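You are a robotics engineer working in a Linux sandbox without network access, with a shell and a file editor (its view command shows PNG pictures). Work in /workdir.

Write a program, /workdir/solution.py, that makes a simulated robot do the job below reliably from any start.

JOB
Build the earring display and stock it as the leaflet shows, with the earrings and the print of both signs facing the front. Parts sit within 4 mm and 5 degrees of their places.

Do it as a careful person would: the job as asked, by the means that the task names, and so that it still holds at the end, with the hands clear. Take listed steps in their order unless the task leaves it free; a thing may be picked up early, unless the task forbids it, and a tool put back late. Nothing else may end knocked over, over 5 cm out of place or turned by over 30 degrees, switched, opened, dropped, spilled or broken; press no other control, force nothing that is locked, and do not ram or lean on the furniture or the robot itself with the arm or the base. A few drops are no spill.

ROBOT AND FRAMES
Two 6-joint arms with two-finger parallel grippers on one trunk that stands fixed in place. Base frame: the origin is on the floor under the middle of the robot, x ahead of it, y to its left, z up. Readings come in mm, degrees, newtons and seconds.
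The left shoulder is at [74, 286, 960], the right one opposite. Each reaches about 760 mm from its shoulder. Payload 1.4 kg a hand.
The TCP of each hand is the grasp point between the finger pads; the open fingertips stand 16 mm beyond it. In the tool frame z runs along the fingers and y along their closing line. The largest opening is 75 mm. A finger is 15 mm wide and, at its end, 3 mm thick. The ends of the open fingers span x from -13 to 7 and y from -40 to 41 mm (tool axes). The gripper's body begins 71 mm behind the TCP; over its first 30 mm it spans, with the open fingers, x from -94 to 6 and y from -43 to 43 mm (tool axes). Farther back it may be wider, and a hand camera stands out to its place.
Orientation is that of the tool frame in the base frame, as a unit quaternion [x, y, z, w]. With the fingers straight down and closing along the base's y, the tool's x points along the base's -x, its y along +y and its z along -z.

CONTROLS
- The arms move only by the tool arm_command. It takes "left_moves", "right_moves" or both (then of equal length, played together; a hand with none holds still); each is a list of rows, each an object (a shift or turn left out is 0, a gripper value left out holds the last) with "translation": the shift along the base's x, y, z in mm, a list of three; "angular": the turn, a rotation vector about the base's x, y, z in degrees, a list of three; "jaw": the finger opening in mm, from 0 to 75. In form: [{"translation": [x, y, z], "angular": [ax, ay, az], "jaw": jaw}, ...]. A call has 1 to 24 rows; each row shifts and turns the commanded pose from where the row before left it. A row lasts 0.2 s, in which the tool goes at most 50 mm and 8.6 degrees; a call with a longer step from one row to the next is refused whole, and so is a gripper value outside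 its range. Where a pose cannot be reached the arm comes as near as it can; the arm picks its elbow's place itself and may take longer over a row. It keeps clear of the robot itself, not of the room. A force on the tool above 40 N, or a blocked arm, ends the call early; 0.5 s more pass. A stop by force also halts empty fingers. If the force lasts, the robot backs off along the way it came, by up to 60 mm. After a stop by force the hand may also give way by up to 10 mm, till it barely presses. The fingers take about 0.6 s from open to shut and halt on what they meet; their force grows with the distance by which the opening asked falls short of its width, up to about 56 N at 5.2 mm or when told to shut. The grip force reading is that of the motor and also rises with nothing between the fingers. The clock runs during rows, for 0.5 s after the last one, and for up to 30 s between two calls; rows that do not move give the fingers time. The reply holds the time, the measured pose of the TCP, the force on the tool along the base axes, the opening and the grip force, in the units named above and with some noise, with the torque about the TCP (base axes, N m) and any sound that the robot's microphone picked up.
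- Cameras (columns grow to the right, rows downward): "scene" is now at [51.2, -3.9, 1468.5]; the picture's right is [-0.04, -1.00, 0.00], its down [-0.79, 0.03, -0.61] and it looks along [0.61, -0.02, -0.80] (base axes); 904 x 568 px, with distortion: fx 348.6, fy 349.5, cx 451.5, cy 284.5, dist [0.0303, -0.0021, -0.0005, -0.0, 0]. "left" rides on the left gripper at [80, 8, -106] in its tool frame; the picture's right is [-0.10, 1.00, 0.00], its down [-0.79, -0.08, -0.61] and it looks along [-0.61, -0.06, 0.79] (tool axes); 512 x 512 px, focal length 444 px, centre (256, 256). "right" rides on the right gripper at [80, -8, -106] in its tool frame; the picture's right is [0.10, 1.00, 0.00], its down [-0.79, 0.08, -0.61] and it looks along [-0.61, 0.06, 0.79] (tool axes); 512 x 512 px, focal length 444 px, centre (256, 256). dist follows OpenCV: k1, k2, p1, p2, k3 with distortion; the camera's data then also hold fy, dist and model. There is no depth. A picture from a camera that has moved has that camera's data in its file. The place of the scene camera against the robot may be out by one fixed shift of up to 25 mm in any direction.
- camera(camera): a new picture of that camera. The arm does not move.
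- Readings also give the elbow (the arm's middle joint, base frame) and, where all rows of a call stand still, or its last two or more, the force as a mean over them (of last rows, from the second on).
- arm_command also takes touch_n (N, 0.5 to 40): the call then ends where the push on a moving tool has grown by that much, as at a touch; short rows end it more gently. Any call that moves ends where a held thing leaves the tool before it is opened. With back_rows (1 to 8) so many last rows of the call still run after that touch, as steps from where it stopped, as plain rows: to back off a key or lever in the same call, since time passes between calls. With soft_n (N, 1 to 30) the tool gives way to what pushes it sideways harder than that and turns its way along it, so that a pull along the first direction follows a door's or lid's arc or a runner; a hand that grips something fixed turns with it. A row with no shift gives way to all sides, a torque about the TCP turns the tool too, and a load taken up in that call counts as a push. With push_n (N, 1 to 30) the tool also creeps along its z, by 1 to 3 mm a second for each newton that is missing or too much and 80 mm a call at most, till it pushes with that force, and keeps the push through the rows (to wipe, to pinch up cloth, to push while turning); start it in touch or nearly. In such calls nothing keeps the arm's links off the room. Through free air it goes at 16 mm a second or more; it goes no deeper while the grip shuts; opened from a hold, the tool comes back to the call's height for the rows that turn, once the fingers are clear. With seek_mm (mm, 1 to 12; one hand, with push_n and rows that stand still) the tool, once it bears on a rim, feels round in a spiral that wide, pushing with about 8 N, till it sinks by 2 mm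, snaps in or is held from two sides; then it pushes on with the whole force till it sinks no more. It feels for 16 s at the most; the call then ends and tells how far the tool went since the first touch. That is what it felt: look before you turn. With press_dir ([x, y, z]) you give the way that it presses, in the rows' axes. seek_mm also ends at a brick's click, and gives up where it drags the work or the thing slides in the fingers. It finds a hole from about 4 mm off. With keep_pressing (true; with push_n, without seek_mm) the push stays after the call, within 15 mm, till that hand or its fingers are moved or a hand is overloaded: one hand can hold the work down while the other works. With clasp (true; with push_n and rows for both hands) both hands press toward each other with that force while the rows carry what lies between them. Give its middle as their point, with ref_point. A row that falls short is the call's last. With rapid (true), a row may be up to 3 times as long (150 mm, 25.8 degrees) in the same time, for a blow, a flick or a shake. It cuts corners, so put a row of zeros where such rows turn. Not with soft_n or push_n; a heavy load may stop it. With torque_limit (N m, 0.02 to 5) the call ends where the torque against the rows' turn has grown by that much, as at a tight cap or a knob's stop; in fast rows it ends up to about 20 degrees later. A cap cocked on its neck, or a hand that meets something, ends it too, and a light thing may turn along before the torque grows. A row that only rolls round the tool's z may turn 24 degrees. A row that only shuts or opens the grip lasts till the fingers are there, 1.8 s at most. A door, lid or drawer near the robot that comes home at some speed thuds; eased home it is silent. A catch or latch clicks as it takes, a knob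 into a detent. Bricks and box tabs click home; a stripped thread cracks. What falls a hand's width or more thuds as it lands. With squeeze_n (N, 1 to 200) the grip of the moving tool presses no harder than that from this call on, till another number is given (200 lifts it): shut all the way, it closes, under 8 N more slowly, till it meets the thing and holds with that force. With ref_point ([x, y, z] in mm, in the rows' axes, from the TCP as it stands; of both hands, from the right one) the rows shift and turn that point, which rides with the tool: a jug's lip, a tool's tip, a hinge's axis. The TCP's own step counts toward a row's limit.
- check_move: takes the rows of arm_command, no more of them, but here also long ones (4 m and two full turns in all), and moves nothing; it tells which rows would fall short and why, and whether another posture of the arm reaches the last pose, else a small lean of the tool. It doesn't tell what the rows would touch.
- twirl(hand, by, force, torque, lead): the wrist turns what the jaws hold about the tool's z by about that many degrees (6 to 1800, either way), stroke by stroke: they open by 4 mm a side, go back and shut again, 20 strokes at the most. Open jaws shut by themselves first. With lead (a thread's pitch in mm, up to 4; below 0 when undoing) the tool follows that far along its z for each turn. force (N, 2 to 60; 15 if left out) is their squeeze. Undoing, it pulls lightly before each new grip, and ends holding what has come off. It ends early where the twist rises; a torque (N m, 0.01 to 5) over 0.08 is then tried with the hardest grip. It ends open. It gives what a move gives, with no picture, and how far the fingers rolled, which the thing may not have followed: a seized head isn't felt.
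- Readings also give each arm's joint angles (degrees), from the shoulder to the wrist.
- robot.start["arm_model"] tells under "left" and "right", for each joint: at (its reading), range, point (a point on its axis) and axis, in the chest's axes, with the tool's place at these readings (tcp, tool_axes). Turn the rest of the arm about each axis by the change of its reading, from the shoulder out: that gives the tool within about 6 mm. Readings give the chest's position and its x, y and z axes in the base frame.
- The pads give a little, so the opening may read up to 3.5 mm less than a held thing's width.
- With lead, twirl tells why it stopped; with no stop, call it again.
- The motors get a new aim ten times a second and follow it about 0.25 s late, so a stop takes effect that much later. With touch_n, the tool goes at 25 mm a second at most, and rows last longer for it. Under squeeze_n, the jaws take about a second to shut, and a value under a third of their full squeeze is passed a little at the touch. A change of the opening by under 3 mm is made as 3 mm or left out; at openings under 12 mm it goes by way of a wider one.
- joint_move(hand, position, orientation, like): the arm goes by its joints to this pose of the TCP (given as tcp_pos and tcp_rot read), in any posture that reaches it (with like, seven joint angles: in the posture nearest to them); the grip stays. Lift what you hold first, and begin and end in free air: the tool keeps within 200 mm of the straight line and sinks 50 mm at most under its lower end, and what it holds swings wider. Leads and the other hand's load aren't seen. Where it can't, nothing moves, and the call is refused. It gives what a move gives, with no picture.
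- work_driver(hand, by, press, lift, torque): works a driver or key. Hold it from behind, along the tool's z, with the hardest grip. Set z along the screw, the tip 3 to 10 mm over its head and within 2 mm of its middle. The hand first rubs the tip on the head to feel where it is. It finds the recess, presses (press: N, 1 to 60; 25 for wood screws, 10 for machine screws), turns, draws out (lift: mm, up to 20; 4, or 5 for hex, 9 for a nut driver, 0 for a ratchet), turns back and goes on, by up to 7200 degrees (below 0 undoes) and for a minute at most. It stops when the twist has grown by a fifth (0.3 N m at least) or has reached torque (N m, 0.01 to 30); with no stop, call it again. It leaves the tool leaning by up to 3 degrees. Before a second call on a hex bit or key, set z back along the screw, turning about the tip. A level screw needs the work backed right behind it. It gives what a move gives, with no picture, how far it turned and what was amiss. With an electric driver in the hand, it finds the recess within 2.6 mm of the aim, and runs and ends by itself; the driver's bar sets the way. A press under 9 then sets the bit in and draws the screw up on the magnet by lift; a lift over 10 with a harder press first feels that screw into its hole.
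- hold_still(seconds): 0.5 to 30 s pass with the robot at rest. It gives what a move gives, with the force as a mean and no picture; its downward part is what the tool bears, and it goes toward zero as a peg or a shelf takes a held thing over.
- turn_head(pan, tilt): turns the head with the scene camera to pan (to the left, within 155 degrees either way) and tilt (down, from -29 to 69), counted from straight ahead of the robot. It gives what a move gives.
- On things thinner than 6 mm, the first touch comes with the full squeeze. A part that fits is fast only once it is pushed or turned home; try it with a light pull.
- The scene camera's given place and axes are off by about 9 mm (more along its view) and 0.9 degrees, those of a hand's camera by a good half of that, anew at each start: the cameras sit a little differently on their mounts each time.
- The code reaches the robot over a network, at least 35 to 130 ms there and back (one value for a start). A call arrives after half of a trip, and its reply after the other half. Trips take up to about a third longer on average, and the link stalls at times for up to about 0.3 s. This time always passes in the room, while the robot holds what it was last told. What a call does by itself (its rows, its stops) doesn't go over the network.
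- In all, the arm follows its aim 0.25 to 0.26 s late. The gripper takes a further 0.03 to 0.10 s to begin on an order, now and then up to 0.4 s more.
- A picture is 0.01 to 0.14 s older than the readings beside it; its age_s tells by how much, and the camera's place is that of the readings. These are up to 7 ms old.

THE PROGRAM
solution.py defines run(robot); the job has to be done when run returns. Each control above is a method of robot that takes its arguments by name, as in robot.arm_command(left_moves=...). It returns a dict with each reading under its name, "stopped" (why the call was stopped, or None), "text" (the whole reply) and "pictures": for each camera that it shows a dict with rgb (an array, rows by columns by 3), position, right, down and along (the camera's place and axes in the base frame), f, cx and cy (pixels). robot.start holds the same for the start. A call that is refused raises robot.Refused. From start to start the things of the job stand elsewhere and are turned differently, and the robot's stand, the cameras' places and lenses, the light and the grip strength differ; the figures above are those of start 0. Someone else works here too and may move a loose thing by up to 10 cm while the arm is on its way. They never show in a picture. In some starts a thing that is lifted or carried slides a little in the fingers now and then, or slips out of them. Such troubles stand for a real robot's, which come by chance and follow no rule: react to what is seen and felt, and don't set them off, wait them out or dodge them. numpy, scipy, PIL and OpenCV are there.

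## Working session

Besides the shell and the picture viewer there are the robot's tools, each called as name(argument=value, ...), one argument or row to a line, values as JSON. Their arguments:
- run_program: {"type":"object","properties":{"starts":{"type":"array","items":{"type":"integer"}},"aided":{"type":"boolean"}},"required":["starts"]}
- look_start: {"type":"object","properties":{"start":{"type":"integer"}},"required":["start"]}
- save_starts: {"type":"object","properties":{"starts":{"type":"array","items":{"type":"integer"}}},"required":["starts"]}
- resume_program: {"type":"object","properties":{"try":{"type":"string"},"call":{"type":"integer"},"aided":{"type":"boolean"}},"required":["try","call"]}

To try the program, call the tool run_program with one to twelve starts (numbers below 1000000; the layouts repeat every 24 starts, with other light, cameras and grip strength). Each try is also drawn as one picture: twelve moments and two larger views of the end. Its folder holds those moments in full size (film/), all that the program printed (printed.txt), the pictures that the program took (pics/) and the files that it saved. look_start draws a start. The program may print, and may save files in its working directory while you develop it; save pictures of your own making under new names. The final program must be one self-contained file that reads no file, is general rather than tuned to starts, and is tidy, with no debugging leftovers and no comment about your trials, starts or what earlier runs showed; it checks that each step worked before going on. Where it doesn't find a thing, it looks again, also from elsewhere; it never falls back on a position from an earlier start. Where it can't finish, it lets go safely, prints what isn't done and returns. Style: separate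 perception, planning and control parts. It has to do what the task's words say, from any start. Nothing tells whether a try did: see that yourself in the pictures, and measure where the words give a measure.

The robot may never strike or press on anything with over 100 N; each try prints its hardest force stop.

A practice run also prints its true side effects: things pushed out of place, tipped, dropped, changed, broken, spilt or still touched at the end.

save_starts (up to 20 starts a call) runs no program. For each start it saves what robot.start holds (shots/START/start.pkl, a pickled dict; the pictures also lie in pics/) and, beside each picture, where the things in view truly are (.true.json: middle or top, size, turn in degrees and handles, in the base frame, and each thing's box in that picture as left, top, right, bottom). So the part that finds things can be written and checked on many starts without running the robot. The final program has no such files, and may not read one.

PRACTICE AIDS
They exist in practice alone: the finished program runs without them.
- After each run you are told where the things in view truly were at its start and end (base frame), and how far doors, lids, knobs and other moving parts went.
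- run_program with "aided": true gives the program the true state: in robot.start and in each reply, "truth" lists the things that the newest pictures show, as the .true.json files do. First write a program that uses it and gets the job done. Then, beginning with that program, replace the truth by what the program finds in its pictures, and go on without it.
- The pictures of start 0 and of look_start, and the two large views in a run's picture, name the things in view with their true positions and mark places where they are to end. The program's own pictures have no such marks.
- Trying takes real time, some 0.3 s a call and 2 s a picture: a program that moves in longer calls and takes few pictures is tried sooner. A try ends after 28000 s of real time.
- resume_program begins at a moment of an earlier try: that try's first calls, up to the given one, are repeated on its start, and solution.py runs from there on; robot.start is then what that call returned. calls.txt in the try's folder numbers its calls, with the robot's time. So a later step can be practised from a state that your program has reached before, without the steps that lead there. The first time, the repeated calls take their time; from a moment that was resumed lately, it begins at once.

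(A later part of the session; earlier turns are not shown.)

```bash
cd /workdir/runs; echo == 41; grep -v -E 'catch|high|slide|level|press|close|held' 038_start41/say.txt | cut -c1-150 | tail -32 | head -26; echo == 25; head -14 038_start25/say.txt | cut -c1-150; echo == 34; grep -v -E 'slide|level|press' 038_start34/say.txt | cut -c1-150 | tail -32
```

```text
== 41
   search shelf 3 0.76 [440. -39. 111.]
12   look 0.18 s3.3 card rest=0.16/55 side rest=0.14/23 base=0.18/164 shelf 1=0.06/2 shelf 2=0.11/57 shelf 3=0.00/0 BAD
Trying again: the left camera does not find the base.
23 calibrated left [-0.2,-0.7,-1.2,-4.6,-2.5,-0.2] [5.2,0.7,-0.7,0.2,-0.7,0.2]
32 calibrated right [-1.5,0.1,-1.3,-0.4,-0.1,-1.4] [6.1,1.9,-8.,-0.2,0.1,0.3]
33 WORKPLACE [660.4,6.5,-174.6] [445.,-10.,-102.] 45
33 PARK shelf 3 [450.6,-40.3,109.7] [510.,430.,200.] left 4.98
54 RIM left 9 45 [103.6,-17.8,24.9] [-0.1,0.6,-0.8] 20
63    rim [2.9,-0.6,0.8,-0.2,0.2,0.1]
75 RIM left 37 37 [101.8,8.2,25.7] [0.,0.6,-0.8] 200
86    rim [-1.4,0.1,-4.8,0.2,-0.1,-0.]
97    rim [-0.6,-0.8,-1.,0.3,0.1,-0.1]
Trying again: the base has slipped out of the hand.
   search base 0.81 [ 489.   -8. -112.]
124 WORKPLACE [489.2,-7.7,-112.4] [445.,-10.,-102.] 10
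124 RIM left 10 10 [-101.8,-13.6,26.1] [0.,0.3,-1.] 200
134    rim [-0.2,0.6,1.3,0.1,-0.2,-0.3]
149 INSTALL side 2 left 7.56 -1 [0.,-29.6,60.8] [-0.,0.9,-0.4]
194     DONE [0.1,-0.2,0.2] [0.1,-0.9,1.] [-0.4,-0.3,-0.3] -0.44 T[431,-89,856]/-102/0
194 INSTALL side 1 left 6.37 -1 [0.,-29.6,60.8] [-0.,0.9,-0.4]
232     DONE [0.5,0.6,-0.5] [0.5,0.6,0.3] [0.1,-0.3,0.] 0.18 T[466,78,855]/-101/0
232 INSTALL shelf 2 left 4.70 -1 [-2.1,0.,17.7] [0.1,0.,-1.]
280     DONE [-0.4,0.1,0.1] [-0.7,0.5,0.] [0.6,0.,0.1] -0.10 T[398,5,786]/-101/0
280 INSTALL shelf 3 left 6.72 -1 [-22.9,0.,17.9] [0.5,0.,-0.8]
330     straighten [-0.9,0.5,1.2] [-0.3,0.5,1.3] [-3.4,-0.,0.] lean [0.4,0.1]
335     DONE [-0.7,0.7,0.2] [-0.2,0.8,-0.1] [0.6,0.1,0.] 0.27 T[439,-3,828]/79/0
== 25
   search card rest 0.66 [ 586. -318.  -88.]
   search side rest 0.71 [677. 258. -70.]
   search base 0.79 [ 649.  -25. -109.]
   search shelf 1 0.78 [450. 269.  88.]
   search shelf 2 0.78 [432.  -1.  98.]
   search shelf 3 0.76 [522. 342.  84.]
12 calibrated left [0.2,-0.3,-0.6,-2.,-0.6,0.8] [0.2,-1.6,7.3,-0.2,-0.3,0.]
21 calibrated right [-0.6,1.1,-1.2,2.4,-2.3,-1.2] [-1.1,1.3,5.7,0.5,-0.,0.3]
22 WORKPLACE [639.9,-46.9,-110.6] [415.,-55.,-90.] 33
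Trying again: no place to put the shelf 2 aside.
24 WORKPLACE [639.9,-46.9,-110.6] [415.,-55.,-90.] 33
Trying again: no place to put the shelf 2 aside.
26 WORKPLACE [639.9,-46.9,-110.6] [415.,-55.,-90.] 31
Trying again: no place to put the shelf 2 aside.
== 34
196     catch17 [-2.9,2.1,19.6] [-5.9,2.,39.] [-3.6,-6.6,-0.2] lean [-3.,-0.3]
199     catch18 [-3.3,3.1,12.1] [-6.1,2.8,30.9] [-3.9,-6.4,-0.3] lean [-2.7,-0.3]
202     catch24 [3.4,-1.5,7.4] [-2.,-0.7,27.1] [-4.2,-6.7,0.] lean [-1.3,-0.2]
205     catch17 [3.5,-2.,3.9] [-2.6,0.7,18.5] [-4.1,-4.9,0.7] lean [-4.1,-0.1]
208     catch18 [2.9,-1.2,4.1] [-2.3,1.8,12.2] [-4.4,-2.8,0.9] lean [-2.8,1.3]
211     catch24 [2.9,-1.,0.8] [-1.,-0.3,7.4] [-3.8,-2.2,0.2] lean [-5.5,-2.7]
217     straighten [1.7,-0.4,-0.6] [-0.4,-0.5,0.6] [-0.1,-0.4,-0.] lean [-1.2,-0.1]
222     DONE [1.2,-0.2,-0.6] [-0.4,-0.5,0.1] [-0.2,-0.3,-0.1] -0.47 T[338,79,786]/-91/0
222 INSTALL shelf 3 left 4.40 -1 [-4.1,0.,18.1] [0.3,0.,-1.]
232 close 56.00 [-0.9,-0.7,-0.6,0.1,-0.2,0.1]
236 held 35.20 [-0.8,0.1,0.7,0.,-0.3,0.1]
Trying again: stopped in row 8 (left hand): the held thing left the tool; the commanded pose is now the measured one.
The shelf 3 has slipped out of the hand.
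238 LOST shelf 3 [327.3,380.8,903.2]
   search shelf 2 0.66 [363. 397. 101.]
   search shelf 3 0.35 [ 276. -405.   -1.]
   search shelf 3 0.33 [ 224. -414.   -1.]
   search shelf 3 0.32 [ 281. -408.   -1.]
Trying again: not found: shelf 3.
   search shelf 3 0.35 [ 206. -390.   -1.]
   search shelf 3 0.33 [ 245. -416.   -1.]
   search shelf 3 0.30 [ 198. -381.   -1.]
Trying again: not found: shelf 3.
   search shelf 3 0.33 [ 239. -413.    0.]
   search shelf 3 0.43 [ 396. -506.  144.]
   search shelf 3 0.32 [ 203. -389.   -0.]
Trying again: not found: shelf 3.
   search shelf 3 0.35 [ 205. -383.   -2.]
   search shelf 3 0.35 [ 216. -398.   -2.]
   search shelf 3 0.32 [ 294. -436.   -1.]
Giving up: not found: shelf 3.  Not done: shelf 2, shelf 3, card 1, card 2, card 3, card 4, card 5, card 6, price, header, card rest, upright cards.
end t=399
```

```bash
cd /workdir/runs; grep -E 'LEANS|STAND' 038_start35/say.txt | cut -c1-130; grep -E 'LEANS' 038_start30/say.txt | cut -c1-130; grep -B7 -A6 'left the tool' 038_start35/say.txt | cut -c1-140
```

```text
681 LEANS [5.7, 5.6, 5.7, 5.9, 5.8, -6.2] ['/6', '/6', '/6', '/6', '/6', '/6']
681 STAND card 2 right 1.71 [0.,-3.6,65.4] [0.,0.3,-0.9]
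725 STAND card 1 left 2.04 [-2.1,-3.8,66.] [0.1,0.3,-0.9]
785 LEANS [6.4, 5.5, 6.2, 6.1, 6.0, -6.2] ['/6', '/6', '/6', '/6', '/6', '/6']
785 STAND card 2 right 1.68 [0.,-3.6,65.4] [0.,0.3,-0.9]
843 STAND card 1 left 2.07 [-2.1,-3.8,66.] [0.1,0.3,-0.9]
931 STAND card 3 right 1.65 [0.,-2.2,65.8] [0.,0.2,-1.]
969 STAND card 4 right 1.49 [0.,0.,66.] [0.,0.,-1.]
1005 STAND card 5 right 1.72 [0.,0.,66.] [0.,0.,-1.]
1046 STAND card 6 left 1.82 [0.,-2.9,65.6] [0.,0.3,-1.]
1142 LEANS [6.4, 6.3, 6.3, 6.7, 3.4, 6.2] ['/6', '/6', '/6', '/6', '/2', '/6']
1142 STAND card 2 right 1.75 [0.,-3.6,65.4] [0.,0.3,-0.9]
1224 STAND card 1 left 2.27 [-2.1,-3.8,66.] [0.1,0.3,-0.9]
1292 STAND card 3 right 1.74 [0.,-2.9,65.6] [0.,0.3,-1.]
1358 STAND card 6 left 1.81 [0.,-2.9,65.6] [0.,0.3,-1.]
1412 LEANS [6.5, 6.5, -6.2, 6.4, 6.3, 6.0] ['/6', '/6', '/6', '/6', '/6', '/6']
1412 STAND card 2 right 1.76 [0.,-3.6,65.4] [0.,0.3,-0.9]
1455 STAND card 1 left 2.19 [-2.1,-3.8,66.] [0.1,0.3,-0.9]
1496 STAND card 6 left 1.73 [0.,-2.2,65.8] [0.,0.2,-1.]
1573 STAND card 5 left 1.74 [0.,-0.7,66.] [0.,0.1,-1.]
1634 STAND card 4 right 1.67 [0.,0.,66.] [0.,0.,-1.]
1671 STAND card 3 right 1.68 [0.,-2.2,65.8] [0.,0.2,-1.]
1702 LEANS [6.0, 0.5, 1.4, 2.2, 5.8, 0.0] ['/6', '/0', '/1', '/2', '/6', '/0']
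1702 STAND card 1 left 2.03 [-2.1,-3.8,66.] [0.1,0.3,-0.9]
1747 STAND card 5 right 1.80 [0.,-0.7,66.] [0.,0.1,-1.]
1813 LEANS [1.8, 5.6, 5.7, -0.3, 1.4, 5.9] ['/1', '/6', '/6', '/0', '/1', '/6']
1813 STAND card 2 right 1.71 [0.,-3.6,65.4] [0.,0.3,-0.9]
1850 STAND card 6 left 1.81 [0.,-2.9,65.6] [0.,0.3,-1.]
1896 STAND card 3 right 1.85 [0.,-3.6,65.4] [0.,0.3,-0.9]
1937 LEANS [-0.1, 1.3, 1.5, -0.0, 1.1, 1.2] ['/0', '/1', '/2', '/0', '/1', '/1']
694 LEANS [5.7, 5.8, 5.6, 5.4, 5.6, 5.6] ['/6', '/6', '/6', '/6', '/6', '/6']
936 LEANS [0.7, 6.3, 0.3, 1.6, 2.1, 2.1] ['/0', '/6', '/0', '/1', '/2', '/2']
1008 LEANS [0.3, 1.9, 0.5, 1.8, 2.4, 2.3] ['/0', '/1', '/0', '/1', '/2', '/2']
766       pushed 0.53
768       lean card 1 None T[456,10,899]/-94/3
768       pushed 0.03
770       lean card 1 None T[456,10,899]/-95/3
770       pushed -4.08
772       lean card 1 -1.73 T[456,10,899]/-95/3
772       pushed -3.46
Trying again: stopped in row 3 (left hand): the held thing left the tool; the commanded pose is now the measured one.
785 LEANS [6.4, 5.5, 6.2, 6.1, 6.0, -6.2] ['/6', '/6', '/6', '/6', '/6', '/6']
785 STAND card 2 right 1.68 [0.,-3.6,65.4] [0.,0.3,-0.9]
787       lean card 2 5.33 T[445,-63,897]/-92/6
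791       lean card 2 5.83 T[445,-63,897]/-92/6
794       lean card 2 5.73 T[445,-63,897]/-92/6
796       lean card 2 5.81 T[445,-63,897]/-92/6
--
1397       pushed 1.53
1399       lean card 6 -3.54 T[411,12,856]/-92/4
1399       pushed 1.30
1401       lean card 6 None T[411,12,856]/-93/4
1401       pushed 0.82
1403       lean card 6 None T[410,12,856]/-93/3
1403       pushed -0.18
Trying again: stopped in row 3 (left hand): the held thing left the tool; the commanded pose is now the measured one.
1412 LEANS [6.5, 6.5, -6.2, 6.4, 6.3, 6.0] ['/6', '/6', '/6', '/6', '/6', '/6']
1412 STAND card 2 right 1.76 [0.,-3.6,65.4] [0.,0.3,-0.9]
1417       lean card 2 6.53 T[445,-63,897]/-92/6
1421       lean card 2 6.48 T[445,-63,897]/-92/6
1424       lean card 2 6.39 T[445,-63,897]/-92/6
1426       lean card 2 6.45 T[445,-63,897]/-92/6
```

```bash
cd /workdir/dev; wc -l src/*; cat src/f_workplace.py
```

```text
   120 src/a_geometry.py
   319 src/b_models.py
   211 src/c_belief.py
   296 src/d_vision.py
   182 src/e_survey.py
   280 src/f_planning.py
   142 src/f_seats.py
   205 src/f_workplace.py
   198 src/g_control.py
   497 src/h_skills.py
   166 src/i_sliding.py
   207 src/j_job.py
  2823 total
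# ======================================================================================
# Planning: bringing the work within reach
# ======================================================================================
# The base, and the signs at the back of the card rest, may come beyond the reach of an upright hand.

FACING = -90.
GYRATION = 130.
STRIDE = np.array([1, 1, GYRATION * RAD])
SIGN_REACH = 480.
PULL_LEAD = 50.
RIM_FROM, RIM_TO, RIM_BITE = SIDE_X + 3.5, 115., 10.


def overhang(bench, name, spots):
    return bench.beyond_front(carry(flat(spots), shape_of(name).footprint())).max(-1)


def nearer_hand(belief, name):
    return min(HANDS, key=lambda hand: length(belief.world(name)[:3, 3] - ROOT[hand]))


def handle_of_rest(belief):
    """The card by which the card rest is drawn near: the one nearest to its middle."""
    cards = [name for name in CARDS if belief.parent[name] == 'card rest']
    return min(cards, key=lambda name: length(belief.local[name][:2, 3]), default=None)


def drawn_spots(belief):
    return np.array([spot_of(belief.world('card rest') @ shift(y=-pull)) for pull in range(0, 166, 15)])


def choose_drawn_spot(belief, bench, seat):
    """How far to draw the card rest toward the robot for a part at its back to go into its seat."""
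    spots = drawn_spots(belief)
    cost = np.arange(len(spots)) / 8 + ((overhang(bench, 'card rest', spots) - 45).clip(0) / 22) ** 2
    cost += (20 - apart('card rest', spots, 'base', belief.spot('base'))).clip(0) ** 2 / 8
    cost += [min(seat.best_grip(belief.moved('card rest', spot), bench.fence)[0], 40 + off)
             for spot, off in zip(spots, length(spots - likely_drawn_spot(belief)) / 10)]
    return spots[cost.argmin()]


def likely_drawn_spot(belief):
    spots, root = drawn_spots(belief), ROOT[nearer_hand(belief, 'card rest')]
    headers = (flat(spots) @ belief.local['header'])[:, :2, 3]
    return spots[np.abs(length(headers - root[:2]) - SIGN_REACH).argmin()]


def choose_workplace(belief, bench, seats):
    """The spot for the base at which every seat is well within the reach of the hand that fetches its part."""
    near = likely_drawn_spot(belief)
    spots = grid(np.arange(355, 481, 15), np.arange(-160, 161, 15), FACING + np.arange(-12, 13, 3))
    gaps = np.min([apart('base', spots, 'card rest', belief.spot('card rest')), apart('base', spots, 'card rest', near),
                   apart('base', spots, 'side rest', belief.spot('side rest')) - 25], axis=0)
    over = overhang(bench, 'base', spots)
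    able = (gaps > 18) & (gaps < 130) & (over < 65)
    if not able.any():
        raise Setback('the table has no room for the base within reach')
    spots, cost = spots[able], ((over + 8).clip(0) / 16)[able] ** 1.5 + ((30 - gaps).clip(0) / 6)[able] ** 2
    plan, stocker = belief.moved('base', spots[cost.argmin()]), nearer_hand(belief, 'card rest')
    for seat in seats:
        if seat.name == handle_of_rest(belief):
            plan = plan.moved('card rest', near)
        hand = stocker if plan.parent[seat.name] == 'card rest' else OTHER[stocker]
        cost = cost + seat_costs(plan, bench.fence, hand, seat, spots)
        plan.put(seat.name, seat.parent, inverse(plan.world(seat.parent)) @ seat.placed(plan), np.zeros(6))
    return spots[cost.argmin()]


def seat_costs(belief, fence, hand, seat, spots):
    """How awkward it is for a hand to fill a seat, for each of many spots of the base."""
    def space_of(name):
        strangers = set(belief.things()) - set(belief.family(name))
        return Space(belief, hand, fence, ignore=strangers | {seat.name}, alone=True)

    (grips, costs), thickness = grips_for(seat.kind), thickness_of(seat.name)
    if seat.kind != 'shelf':
        costs = awkwardness(space_of(seat.name), thickness, fetching(belief, seat.name, grips), costs / 3)
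    display, best = space_of('base'), np.full(len(spots), 9. if seat.kind in ('shelf', 'card') else 60.)
    for seat.end in (-1, 1):
        stages = delivering(seat.goals(belief), grips)
        room = np.min([display.room(*hand_cloud(tools, thickness + play)) for tools, play in stages], axis=0)
        able = np.flatnonzero(np.isfinite(costs) & (room > 4))
        tools = inverse(belief.world('base')) @ np.array([tools[able] for tools, _ in stages])
        slack = display.reach(belief.on_table(spots)[:, None, None] @ tools).min(1)
        best = np.minimum(best, (costs[able] + 40 / (slack - 1).clip(2) + (3 - slack).clip(0)).min(1, initial=99))
    return best


def slide_path(belief, bench, goal):
    """Spots that take the base to its goal, clear of the rests and of most shelves, turning near the robot."""
    start = belief.spot('base')
    others = [name for name in belief.things() if belief.parent[name] == 'table' and name != 'base']
    swing = wrap(goal[2] - start[2])
    best = None
    for swing in [swing] + [swing - 360 * np.sign(swing)] * int(abs(swing) > 150):
        end = np.r_[goal[:2], start[2] + swing]
        vias, scatter = np.linspace(start, end, 4)[1:3], np.array([50, 50, 10 + abs(swing) / 3])
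        for _ in range(6):
            trials = vias + np.r_[np.zeros((1, 2, 3)), RANDOM.normal(0, 1, (120, 2, 3)) * scatter]
            keys = [np.tile(start, (len(trials), 1)), trials[:, 0], trials[:, 1], np.tile(end, (len(trials), 1))]
            paths = np.concatenate([np.linspace(a, b, 12, axis=1)[:, 1:] for a, b in zip(keys, keys[1:])], 1)
            steps = np.diff(paths, axis=1, prepend=keys[0][:, None]) * STRIDE
            bother = 1 + ((overhang(bench, 'base', paths) - 30).clip(0) / 15) ** 2
            cost = (np.abs(steps[..., 2]) * (paths[..., 0] - 490).clip(0) / 40).sum(1)
            for name in others:
                room = apart('base', paths, name, belief.spot(name))
                if kind_of(name) == 'shelf':
                    cost += 12 * (15 - room.min(1)).clip(0, 20)
                else:
                    bother += ((20 - room).clip(0) / 6) ** 2
            cost += (length(steps) * bother).sum(1)
            vias, scatter = trials[cost.argmin()], scatter * .6
        if best is None or cost.min() < best[0]:
            best = cost.min(), [start, *vias, end]
    return path_through(*best[1])


def path_through(*spots):
    keys = np.array(spots) * STRIDE
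    return np.vstack([keys[0]] + [dots(a, b, 8)[1:] for a, b in zip(keys, keys[1:])]) / STRIDE


def stride(spot, goals):
    """The slide from a spot to others, with the turn told as the way that a thing's rim goes."""
    way = goals - spot
    way[..., 2] = wrap(way[..., 2])
    return way * STRIDE


def in_the_way(belief, name, spots, path):
    """How much nearer than it should a shelf lies to the base's path, and to its goal."""
    along = np.min([apart(name, spots, 'base', spot) for spot in path[::-3]], axis=0)
    return np.maximum(10 - along, 22 - apart(name, spots, 'base', path[-1]))


def parking_spots(belief, bench, name, path):
    """Spots on the bare table where a shelf is out of the base's way and easy to pick up again, the best first."""
    yaws = FACING + np.array([0, -15, 15, -30, 30, 70, 90, 110])
    spots = grid(np.arange(300, 621, 10), np.arange(-500, 560, 15), yaws)
    room = bench.room(carry(flat(spots), shape_of(name).footprint(25))).min(-1)
    spots, room = spots[room > 0], room[room > 0]
    room = np.minimum(room + 12, 12 - in_the_way(belief, name, spots, path))
    for other in belief.things():
        if belief.parent[other] == 'table' and other not in (name, 'base'):
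            room = np.minimum(room, apart(name, spots, other, belief.spot(other)) - 6)
    turned = np.abs(wrap(spots[:, 2] - belief.spot(name)[2], 180))
    reach = np.min([((length(spots[:, :2] - ROOT[hand][:2]) - 400).clip(0) / 60) ** 2
                    + 2 * (hand == nearer_hand(belief, 'card rest')) for hand in HANDS], axis=0)
    spots = spots[room > 12][(30 / room.clip(1, 30) + turned / 60 + reach)[room > 12].argsort()]
    return spots[np.unique(np.geomspace(1, len(spots), 40).astype(int)) - 1] if len(spots) else spots


def rim_grips(lean):
    """Tool poses, in the base's axes, with one finger in a long slot and the other one outside; they lean outward."""
    cases = grid((-1, 1), (-52, -26, 0, 26, 52), range(-45, 46, 9), (1, -1))
    grips = np.array([pinch(np.array([way * (RIM_FROM + RIM_TO) / 2, SIDE_Y + along, 20 - RIM_BITE]), tilt, X, flip)
                      for way, along, tilt, flip in cases])
    points, radii = hand_cloud(grips, RIM_TO - RIM_FROM)
    sunk = (points[..., 2] - radii < 23) & (np.abs(points[..., 0]) - radii < RIM_TO - 5)
    in_slot = (np.abs(points[..., 1] - SIDE_Y) < 66) & (np.abs(points[..., 0]) - radii > RIM_FROM - 6.2)
    fits = (in_slot | ~sunk).all(1) & ((points[..., 2] - radii).min(1) > 18 - RIM_BITE - 2)
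    return np.array([shift(z=lean / 7) @ turn_about(np.array([way * RIM_FROM, 0, 20 - RIM_BITE]), Y, way * lean) @ grip
                     for way, grip in zip(cases[fits, 0], grips[fits])])


def pushers():
    """Tool poses, in the card rest's axes, with the back of a finger at the middle of its front face."""
    point = np.array([0, -SHAPES['card rest'].size[1] / 2 - 4.5, 7])
    return np.array([pinch(point, tilt, Y, flip) for tilt in range(-24, 25, 8) for flip in (1, -1)])


def choose_hold(belief, fence, name, holds, opening, path, least_slack=12):
    """The hand and hold that can take a thing farthest along its path, and how many spots far."""
    choices = []
    for hand in HANDS:
        space = Space(belief, hand, fence, ignore=[name], alone=True)
        # The motors' aim runs ahead of a hand that pulls, and it too has to keep clear of the robot.
        space.solids.append((ROBOT_BODY, shift(x=-PULL_LEAD * (path[-1, 0] < path[0, 0]))))
        tools = belief.on_table(path)[:, None] @ holds
        postures = joints_for(hand, tools)
        slack = np.minimum.accumulate(np.minimum(space.slack(postures), space.reach(shift(z=35) @ tools)), axis=0)
        counts = (slack > least_slack).sum(0)
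        last = counts - 1, np.arange(len(holds))
        comfort = np.minimum(slack[last], 25) / 8 + np.minimum(room_to_body(hand, postures[last], opening), 130) / 25
        for k in np.argsort(-counts - comfort)[:60]:
            if counts[k] > 1:
                free = np.minimum.accumulate(space.clearance(postures[:counts[k]:2, k], opening)) > 7
                count = min(counts[k], 2 * free.sum())
                choices.append((count + comfort[k], hand, holds[k], count))
    choices = [choice for choice in choices if choice[3] > 1]
    if not choices:
        raise NoWay(f'no hold on the {name} is in reach')
    return max(choices, key=lambda choice: choice[0])[1:]


def choose_rim_grip(belief, fence, path):
    """The hand, grip and count of spots for a pull on the base, and the squeeze.

    A far base gets a short first pull by a leaning hand, which would tip it if it squeezed hard.
    """
    for lean, least_slack in ((0, 12), (7, 8), (13, 3)):
        with contextlib.suppress(NoWay):
            hold = choose_hold(belief, fence, 'base', rim_grips(lean), 40, path[:9 if lean else None], least_slack)
            return *hold, 20 if lean else 200
    raise NoWay('the base is out of reach')
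```

```bash
cd /workdir/dev; cat src/j_job.py
```

```text
# ======================================================================================
# The job
# ======================================================================================

HEAD_TURNS = ((0, 54), (-14, 48), (16, 58))
AWKWARD = 12.


class Job:
    """The leaflet's steps in their order.  After a setback the hands draw back and the table is surveyed anew."""

    def __init__(self, robot):
        self.rig = Rig(robot)
        self.belief, self.hands = self.rig.belief, Hands(self.rig)
        self.sliding = Sliding(self.hands)
        self.picture = self.bench = self.workplace = self.rest_home = None
        self.seats, self.drawn = [], False
        self.undone = ['base', *SIDES, *SHELVES, *CARDS, 'price', 'header', 'card rest', 'upright cards']

    def run(self):
        self.rig.park_both()
        self.attempt(self.survey, tries=2)
        for hand in HANDS:
            self.attempt(self.calibrate, hand)
        self.mark_out()
        colours = self.picture.card_colours()
        self.attempt(self.place_base, seats_in_order(self.belief, colours), tries=12)
        self.undone.remove('base')
        self.seats = seats_in_order(self.belief, colours)
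        for seat in self.seats:
            self.attempt(self.install, seat, tries=5)
            self.undone.remove(seat.name)
        self.attempt(self.return_rest)
        self.undone.remove('card rest')
        self.attempt(self.tidy_cards, tries=3)
        self.undone.remove('upright cards')

    def attempt(self, step, *subjects, tries=4):
        for number in range(1, tries + 1):
            try:
                if number > 1:
                    self.hands.draw_back()
                    self.survey()
                return step(*subjects)
            except Setback as setback:
                if number == tries:
                    raise
                print(f'Trying again: {setback}.')

    def leave(self):
        """Ends with the hands empty and clear of everything."""
        for step in (self.hands.draw_back, self.hands.put_back, self.hands.draw_back):
            try:
                step()
            except Setback as setback:
                print(f'While clearing the hands: {setback}.')

    def survey(self):
        for pan, tilt in HEAD_TURNS:
            self.picture = Survey(self.belief, self.rig.scene(pan, tilt))
            missing = self.picture.locate()
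            if not missing:
                if self.bench is None:
                    self.mark_out()
                return
        raise Setback(f'not found: {", ".join(missing)}')

    def mark_out(self):
        self.bench = self.picture.bench()
        self.hands.fence = self.bench.fence

    def calibrate(self, hand):
        """Learns where a hand's camera sits from its fingers, and the arm's errors from the things on the table."""
        hands, belief, arm = self.hands, self.belief, self.rig.arms[hand]
        target = belief.world('base')[:3, 3]
        hands.visit(hand, target, ['base'], lambda later: later.sensitivity(hand, 'base'), near=300)
        for jaw in (25, 50, WIDE_OPEN):
            arm.set_jaw(jaw)
            view = self.rig.view(hand)
            belief.adopt(Fit(belief, lambda guess: dots_of_fingers(guess, view)).belief)
        if not hands.look([hand], *LOOSE_THINGS):
            raise Setback(f'the {hand} camera does not find the base')
        hands.say('calibrated', hand, belief.offset[hand], gap(MOUNT[hand], belief.local[hand + ' camera'])) #D
        hands.park(hand)

    def place_base(self, seats):
        """Step 1: the base comes to where both arms reach all its seats, facing the front."""
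        belief = self.belief
        self.hands.put_back()
        path = slide_path(belief, self.bench, choose_workplace(belief, self.bench, seats))
        self.hands.say('WORKPLACE', path[0], path[-1], len(path)) #D
        for name in SHELVES:
            if in_the_way(belief, name, belief.spot(name), path) > 0:
                self.set_aside(name, path)
        self.sliding.move_base(path)
        self.workplace = belief.spot('base')

    def set_aside(self, name, path, suits=lambda belief: True):
        """Lays a shelf down elsewhere."""
        hands, belief = self.hands, self.belief
        for spot in parking_spots(belief, self.bench, name, path):
            for spot in (spot, spot + (0, 0, 180)):
                cost, hand, grip = choose_grip(belief, hands.fence, name, [belief.on_table(spot)])
                if np.isfinite(cost) and suits(belief.moved(name, spot)):
                    hands.say('PARK', name, belief.spot(name), spot, hand, cost) #D
                    hands.pick(name, hand, grip)
                    return hands.set_down(name, hand, 'table', flat(spot))
        raise Setback(f'no place to put the {name} aside')

    def grip_cost(self, belief, seat):
        """The cost of the best grip for a seat; a shelf is taken to lie whichever way round suits better."""
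        cost = seat.best_grip(belief, self.bench.fence)[0]
        if seat.kind == 'shelf':
            belief.swap_ends(seat.name)
            other = seat.best_grip(belief, self.bench.fence)[0]
            if other < cost:
                return other
            belief.swap_ends(seat.name)
        return cost

    def install(self, seat):
        """Fetches a part, unless it is in a hand already, and puts it in its seat."""
        hands, belief = self.hands, self.belief
        if belief.parent[seat.name] not in HANDS:
            if not belief.riders('base') and length(stride(belief.spot('base'), self.workplace)) > 20:
                self.place_base(self.seats)
            self.bring_within_reach(seat)
            cost, hand, grip = seat.best_grip(belief, hands.fence)
            if not np.isfinite(cost):
                raise Setback(f'no grip on the {seat.name} is in reach')
            hands.say('INSTALL', seat.name, hand, cost, seat.end, grip[:3, 3], grip[:3, 2]) #D
            hands.pick(seat.name, hand, grip, 0 if seat.holds(belief) else LIFT)
        Fitting(hands, belief.parent[seat.name], seat).run()

    def bring_within_reach(self, seat):
        """Where no one grip suits both a part's place and its seat, the part is moved on the way.

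        The card rest is drawn near, a shelf is laid down elsewhere, a card stops over in the bottom shelf.
        """
        belief, card_seats = self.belief, [other for other in self.seats if other.kind == 'card']
        awkward, in_rest = self.grip_cost(belief, seat) > AWKWARD, belief.parent[seat.name] == 'card rest'
        if in_rest and not self.drawn and (awkward or seat.name == handle_of_rest(belief)):
            spot = choose_drawn_spot(belief, self.bench, header_seat())
            if length(stride(belief.spot('card rest'), spot)) > 10:
                if self.rest_home is None:
                    self.rest_home = belief.spot('card rest')
                self.sliding.draw_rest(spot)
            self.drawn, awkward = True, self.grip_cost(belief, seat) > AWKWARD
        if awkward and seat.kind == 'shelf':
            self.set_aside(seat.name, belief.spot('base')[None], lambda later: self.grip_cost(later, seat) < AWKWARD)
            self.grip_cost(belief, seat)
        elif awkward and in_rest and seat in card_seats[:-2]:
            self.hands.say('STAGE') #D
            self.install(slot_seat(seat.name, card_seats[-1].parent, CARD_X, 0, 11))

    def return_rest(self):
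        if self.rest_home is None:
            return
        for _ in range(4):
            back = carry(inverse(flat(self.belief.spot('card rest'))), np.r_[self.rest_home[:2], 0])[1]
            if back < 20:
                return
            self.sliding.push_rest(spot_of(self.belief.world('card rest') @ shift(y=back)))
        raise Setback('the card rest does not go back')

    def leaning_cards(self):
        """Looks over the cards on the display and names those that do not clearly stand upright."""
        hands, belief, leans = self.hands, self.belief, dict.fromkeys(CARDS)
        for hand in HANDS:
            unclear = [card for card in CARDS if leans[card] is None]
            if unclear:
                unsettle_display(belief, hands.filled, .5)
                later = belief.copy()
                for card in unclear:
                    later.loosen(card, (0, 0, 0, 4, 0, 0))
                target = np.mean([belief.world(card)[:3, 3] for card in unclear], axis=0) + 30 * Z
                hands.visit(hand, target, steady_family(belief, 'base') + unclear,
                            functools.partial(lean_sensitivity, cards=unclear), belief=later, near=200)
                if hands.look([hand], 'base'):
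                    leans.update({card: card_lean(belief, hands.views, card) for card in unclear})
        hands.say('LEANS', [lean and round(float(lean), 1) for lean in leans.values()], [hands.truth(card)[-2:] for card in CARDS]) #D
        return {card: lean or 0 for card, lean in leans.items() if lean is None or abs(lean) > LEAN_ALLOWED}

    def stand_up(self, card):
        cost, hand, fork = choose_fork(self.belief, self.bench.fence, card)
        self.hands.say('STAND', card, hand, cost, fork[:3, 3], fork[:3, 2]) #D
        if np.isfinite(cost):
            Righting(self.hands, card, hand, fork).run()

    def tidy_cards(self):
        """The cards have play in their slots, and any touch on the display may tip them; so they are stood up last."""
        for _ in range(6):
            leans = self.leaning_cards()
            if not leans:
                return
            for card in sorted(leans, key=lambda card: (leans[card] < 0, -self.belief.world(card)[2, 3])):
                self.stand_up(card)
        raise Setback('some cards keep leaning')


def run(robot):
    job = Job(robot)
    try:
        job.run()
    except Setback as setback:
        print(f'Giving up: {setback}.  Not done: {", ".join(job.undone)}.')
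    job.leave()
```

```bash
cd /workdir/dev; cat src/e_survey.py
```

```text
# ======================================================================================
# Perception: surveying the table with the scene camera
# ======================================================================================

GRAIN = 2.
MAP_CORNER, MAP_SHAPE = np.array([900., 700.]), (350, 700)
LOOSE_THINGS = ['card rest', 'side rest', 'base', *SHELVES]


def map_places(cells):
    return MAP_CORNER - GRAIN * cells


def map_cells(points):
    return (MAP_CORNER - points[..., :2]) / GRAIN


def whole_cells(points):
    return map_cells(np.array(points)).astype(int).clip(0, np.subtract(MAP_SHAPE, 1))


def play_in_rest(name):
    return np.array([.3, .6, .1, .1, .6, .2] if kind_of(name) == 'side' else [.6, .3, .1, 1.5, .1, .4])


def loose_shelves(belief):
    return [name for name in SHELVES if belief.parent[name] == 'table']


def stencil(kind):
    """A filter that answers to a thing seen from above: to its dark slots, or to a rest's dark outline."""
    shape = SHAPES[kind]
    steps = GRAIN * np.arange(-(length(shape.size) // (2 * GRAIN) + 8), length(shape.size) // (2 * GRAIN) + 9)

    def box(x, y, width, depth, grown=0):
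        across, along = (np.clip((size / 2 + grown - np.abs(steps + middle)) / GRAIN + .5, 0, 1)
                         for middle, size in ((x, width), (y, depth)))
        return np.outer(across, along)

    whole = (0, 0, *shape.size[:2])
    if kind in SLOTS:
        dark = sum(box(*slot) / np.sqrt(box(*slot).sum()) for slot in SLOTS[kind])
        light = box(*whole, -3) - sum(box(*slot, 4) for slot in SLOTS[kind]).clip(0, 1)
        return (dark / dark.sum() - 1.5 * light / light.sum()).astype(np.float32)
    dark, light = box(*whole) - box(*whole, -10), box(*whole, 12) - box(*whole)
    return (dark / dark.sum() - light / light.sum()).astype(np.float32)


class Survey:
    """One picture of the scene camera, and a map of the table made from it."""

    def __init__(self, belief, picture):
        self.belief = belief
        head = pose(picture['position'], np.c_[picture['right'], picture['down'], picture['along']])
        head[:3, :3] = Rotation.from_matrix(head[:3, :3]).as_matrix()
        belief.loosen('scene camera', SCENE_SPREAD * min(.3, .05 + length(gap(belief.local['head'], head)[3:]) / 60))
        belief.local['head'] = head
        focal, centre, rgb = picture['f'], (picture['cx'], picture['cy']), np.ascontiguousarray(picture['rgb'])
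        lens, plain = (np.array([[focal, 0, centre[0]], [0, fy, centre[1]], [0, 0, 1]])
                       for fy in (picture.get('fy', focal), focal))
        rgb = cv2.undistort(rgb, lens, np.array(picture.get('dist', np.zeros(5)), float), None, plain)
        self.view = View(belief, 'scene', rgb, focal, centre, rgb.shape[1::-1])

    def colours_at(self, points):
        return sample(self.view.image, self.view.project(carry(inverse(self.belief.world(self.view.frame)), points)))

    def from_above(self, height):
        """The logarithm of each colour, mapped for a plane at a height over the table."""
        places = map_places(np.moveaxis(np.indices(MAP_SHAPE), 0, -1))
        level = np.full(MAP_SHAPE, self.belief.world('table')[2, 3] + height)
        return np.log(15 + self.colours_at(np.dstack([places, level])))

    def proposals(self, kind, count=8):
        """The spots that look most like a kind of thing."""
        light = self.from_above(SHAPES[kind].size[2] * (1 if kind in SLOTS else .5))[..., 1]
        if kind in SLOTS:
            feature = cv2.morphologyEx(light, cv2.MORPH_BLACKHAT, np.ones((7, 7), np.uint8)).clip(0, .35)
        else:
            feature = (np.percentile(light, 75) - light).clip(.35, .9).astype(np.float32)
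        pattern = cv2.GaussianBlur(stencil(kind), (0, 0), .8)
        yaws = np.arange(0, 360 if kind == 'base' else 180, 2.5)
        middle = (len(pattern) - 1) / 2
        turned = (cv2.warpAffine(pattern, cv2.getRotationMatrix2D((middle, middle), yaw, 1), pattern.shape)
                  for yaw in yaws)
        scores = np.array([cv2.filter2D(feature, -1, kernel, borderType=cv2.BORDER_REPLICATE) for kernel in turned])
        best, spots = scores.max(0), []
        for _ in range(count):
            cell = np.array(np.unravel_index(best.argmax(), MAP_SHAPE))
            spots.append(np.r_[map_places(cell), yaws[scores[:, cell[0], cell[1]].argmax()]])
            cv2.circle(best, cell[::-1].tolist(), 12, -9., -1)
        return spots

    def fit(self, belief, name):
        names = belief.family(name)
        return Fit(belief, lambda guess: dots_of_things(guess, [self.view], names))

    def in_place(self, name):
        """Whether a thing still is about where it was last seen."""
        trial = self.belief.copy()
        trial.loosen(name, lying(2, .7))
        return self.fit(trial, name).share() > .45

    def guesses(self, name, spot):
        """Beliefs with a thing at a spot, each way round that looks alike from above."""
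        for spin in {'shelf': [0], 'card rest': [0, 90, 180, 270]}.get(kind_of(name), [0, 180]):
            guess = self.belief.copy()
            guess.sighted(name, spot + (0, 0, spin), self.view.frame)
            guess.loosen(name, lying(6, 3) * (kind_of(name) not in SLOTS))
            for part, rest, place in SUPPLY:
                if rest == name and name not in self.belief.parent:
                    guess.put(part, rest, place, play_in_rest(part))
            yield guess

    def search(self, name, others):
        """Looks for a thing all over the table, where none of the others is."""
        belief, fits = self.belief, []
        if name in belief.parent and belief.riders(name):
            fits += [self.fit(loosened(belief, [name], freedom), name) for freedom in (8, 25)]
        spots = [spot for spot in self.proposals(kind_of(name), 20)
                 if all(apart(name, spot, other, belief.spot(other)) > -8 for other in others)]
        for spot in spots[:12]:
            if all(fit.share() < .58 for fit in fits):
                fits += [self.fit(guess, name) for guess in self.guesses(name, spot)]
        best = max(fits, key=Fit.share, default=None)
        self.note(name, best, spots) #D
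        if best is None or best.share() < .48:
            return False
        belief.adopt(best.belief)
        belief.loosen(name, lying(2, .7))
        return True

    def locate(self):
        """Brings the places of all that lies on the table up to date, and tells what was not found."""
        lying_about = [name for name in LOOSE_THINGS if self.belief.parent.get(name, 'table') == 'table']
        found = [name for name in lying_about if name in self.belief.parent and self.in_place(name)]
        for name in lying_about:
            if name not in found and self.search(name, found):
                found.append(name)
        return [name for name in lying_about if name not in found]

    def card_colours(self):
        """The two greenest cards are teal, the two reddest pink."""
        face = grid(np.arange(-22, 23, 4), (-1,), np.arange(24, 57, 4))
        colours = self.colours_at(np.array([carry(self.belief.world(card), face) for card in CARDS]))
        redness = np.median(np.log((colours[..., 0] + 15) / (colours[..., 1] + 15)), axis=1)
        return {CARDS[k]: ('teal', 'white', 'pink')[rank // 2] for rank, k in enumerate(redness.argsort())}

    def bench(self):
        belief, logs = self.belief, self.from_above(0)
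        points = np.vstack([carry(belief.world(name), grid(*shape_of(name).bounds.T)) for name in belief.things()])
        (front, right, _), (back, left, _) = points.min(0), points.max(0)
        (first_row, first), (_, last) = whole_cells([[front + 15, left], [front, right]])
        # The light drops most at the lower rim of the table's front edge.
        light = np.median(logs.mean(2)[first_row:, first:last], axis=1)
        edge = map_places(first_row + 3 + (light[:-6] - light[6:]).argmax())[0] + 12
        smooth = cv2.GaussianBlur(logs, (0, 0), 1)
        busy = np.hypot(*np.gradient(smooth, axis=(0, 1))).max(2) > .045
        for name in loose_shelves(belief):
            outline = map_cells(carry(belief.world(name), shape_of(name).footprint() * (1.15, 2.1, 1)))
            busy &= cv2.fillConvexPoly(np.ones(MAP_SHAPE, np.uint8), outline[:, ::-1].astype(np.int32), 0) > 0
        (far_row, beside), (near_row, _) = whole_cells([[back - 30, left + 25], [edge + 15, 0]])
        left += 25 + GRAIN * np.argmax(np.r_[busy[far_row:near_row, beside::-1].sum(0) > 3, True])
        return Bench(min(edge, front), back, left, right, belief.world('table')[2, 3], busy)


class Bench:
    """The patch of table that the job's things take up.  All that lies beyond it is to be left alone."""

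    def __init__(self, front, back, left, right, top, busy):
        self.front, self.left, self.right = front, left, right
        self.free = GRAIN * cv2.distanceTransform((~busy).astype(np.uint8), cv2.DIST_L2, 3)
        self.fence = Shape([((back + 25, -2000, 0), (2000, 2000, 2000)), ((290, -2000, 0), (2000, right - 105, 1300)),
                            ((330, self.left, 0), (2000, 2000, top + 90))], [])

    def beyond_front(self, points):
        return self.front - points[..., 0]

    def room(self, points):
        """How far points are from the end of the bare table."""
        rows, columns = np.moveaxis(whole_cells(points), -1, 0)
        return np.min([self.free[rows, columns] - 2, -self.beyond_front(points),
                       self.left - points[..., 1], points[..., 1] - self.right], axis=0)
```

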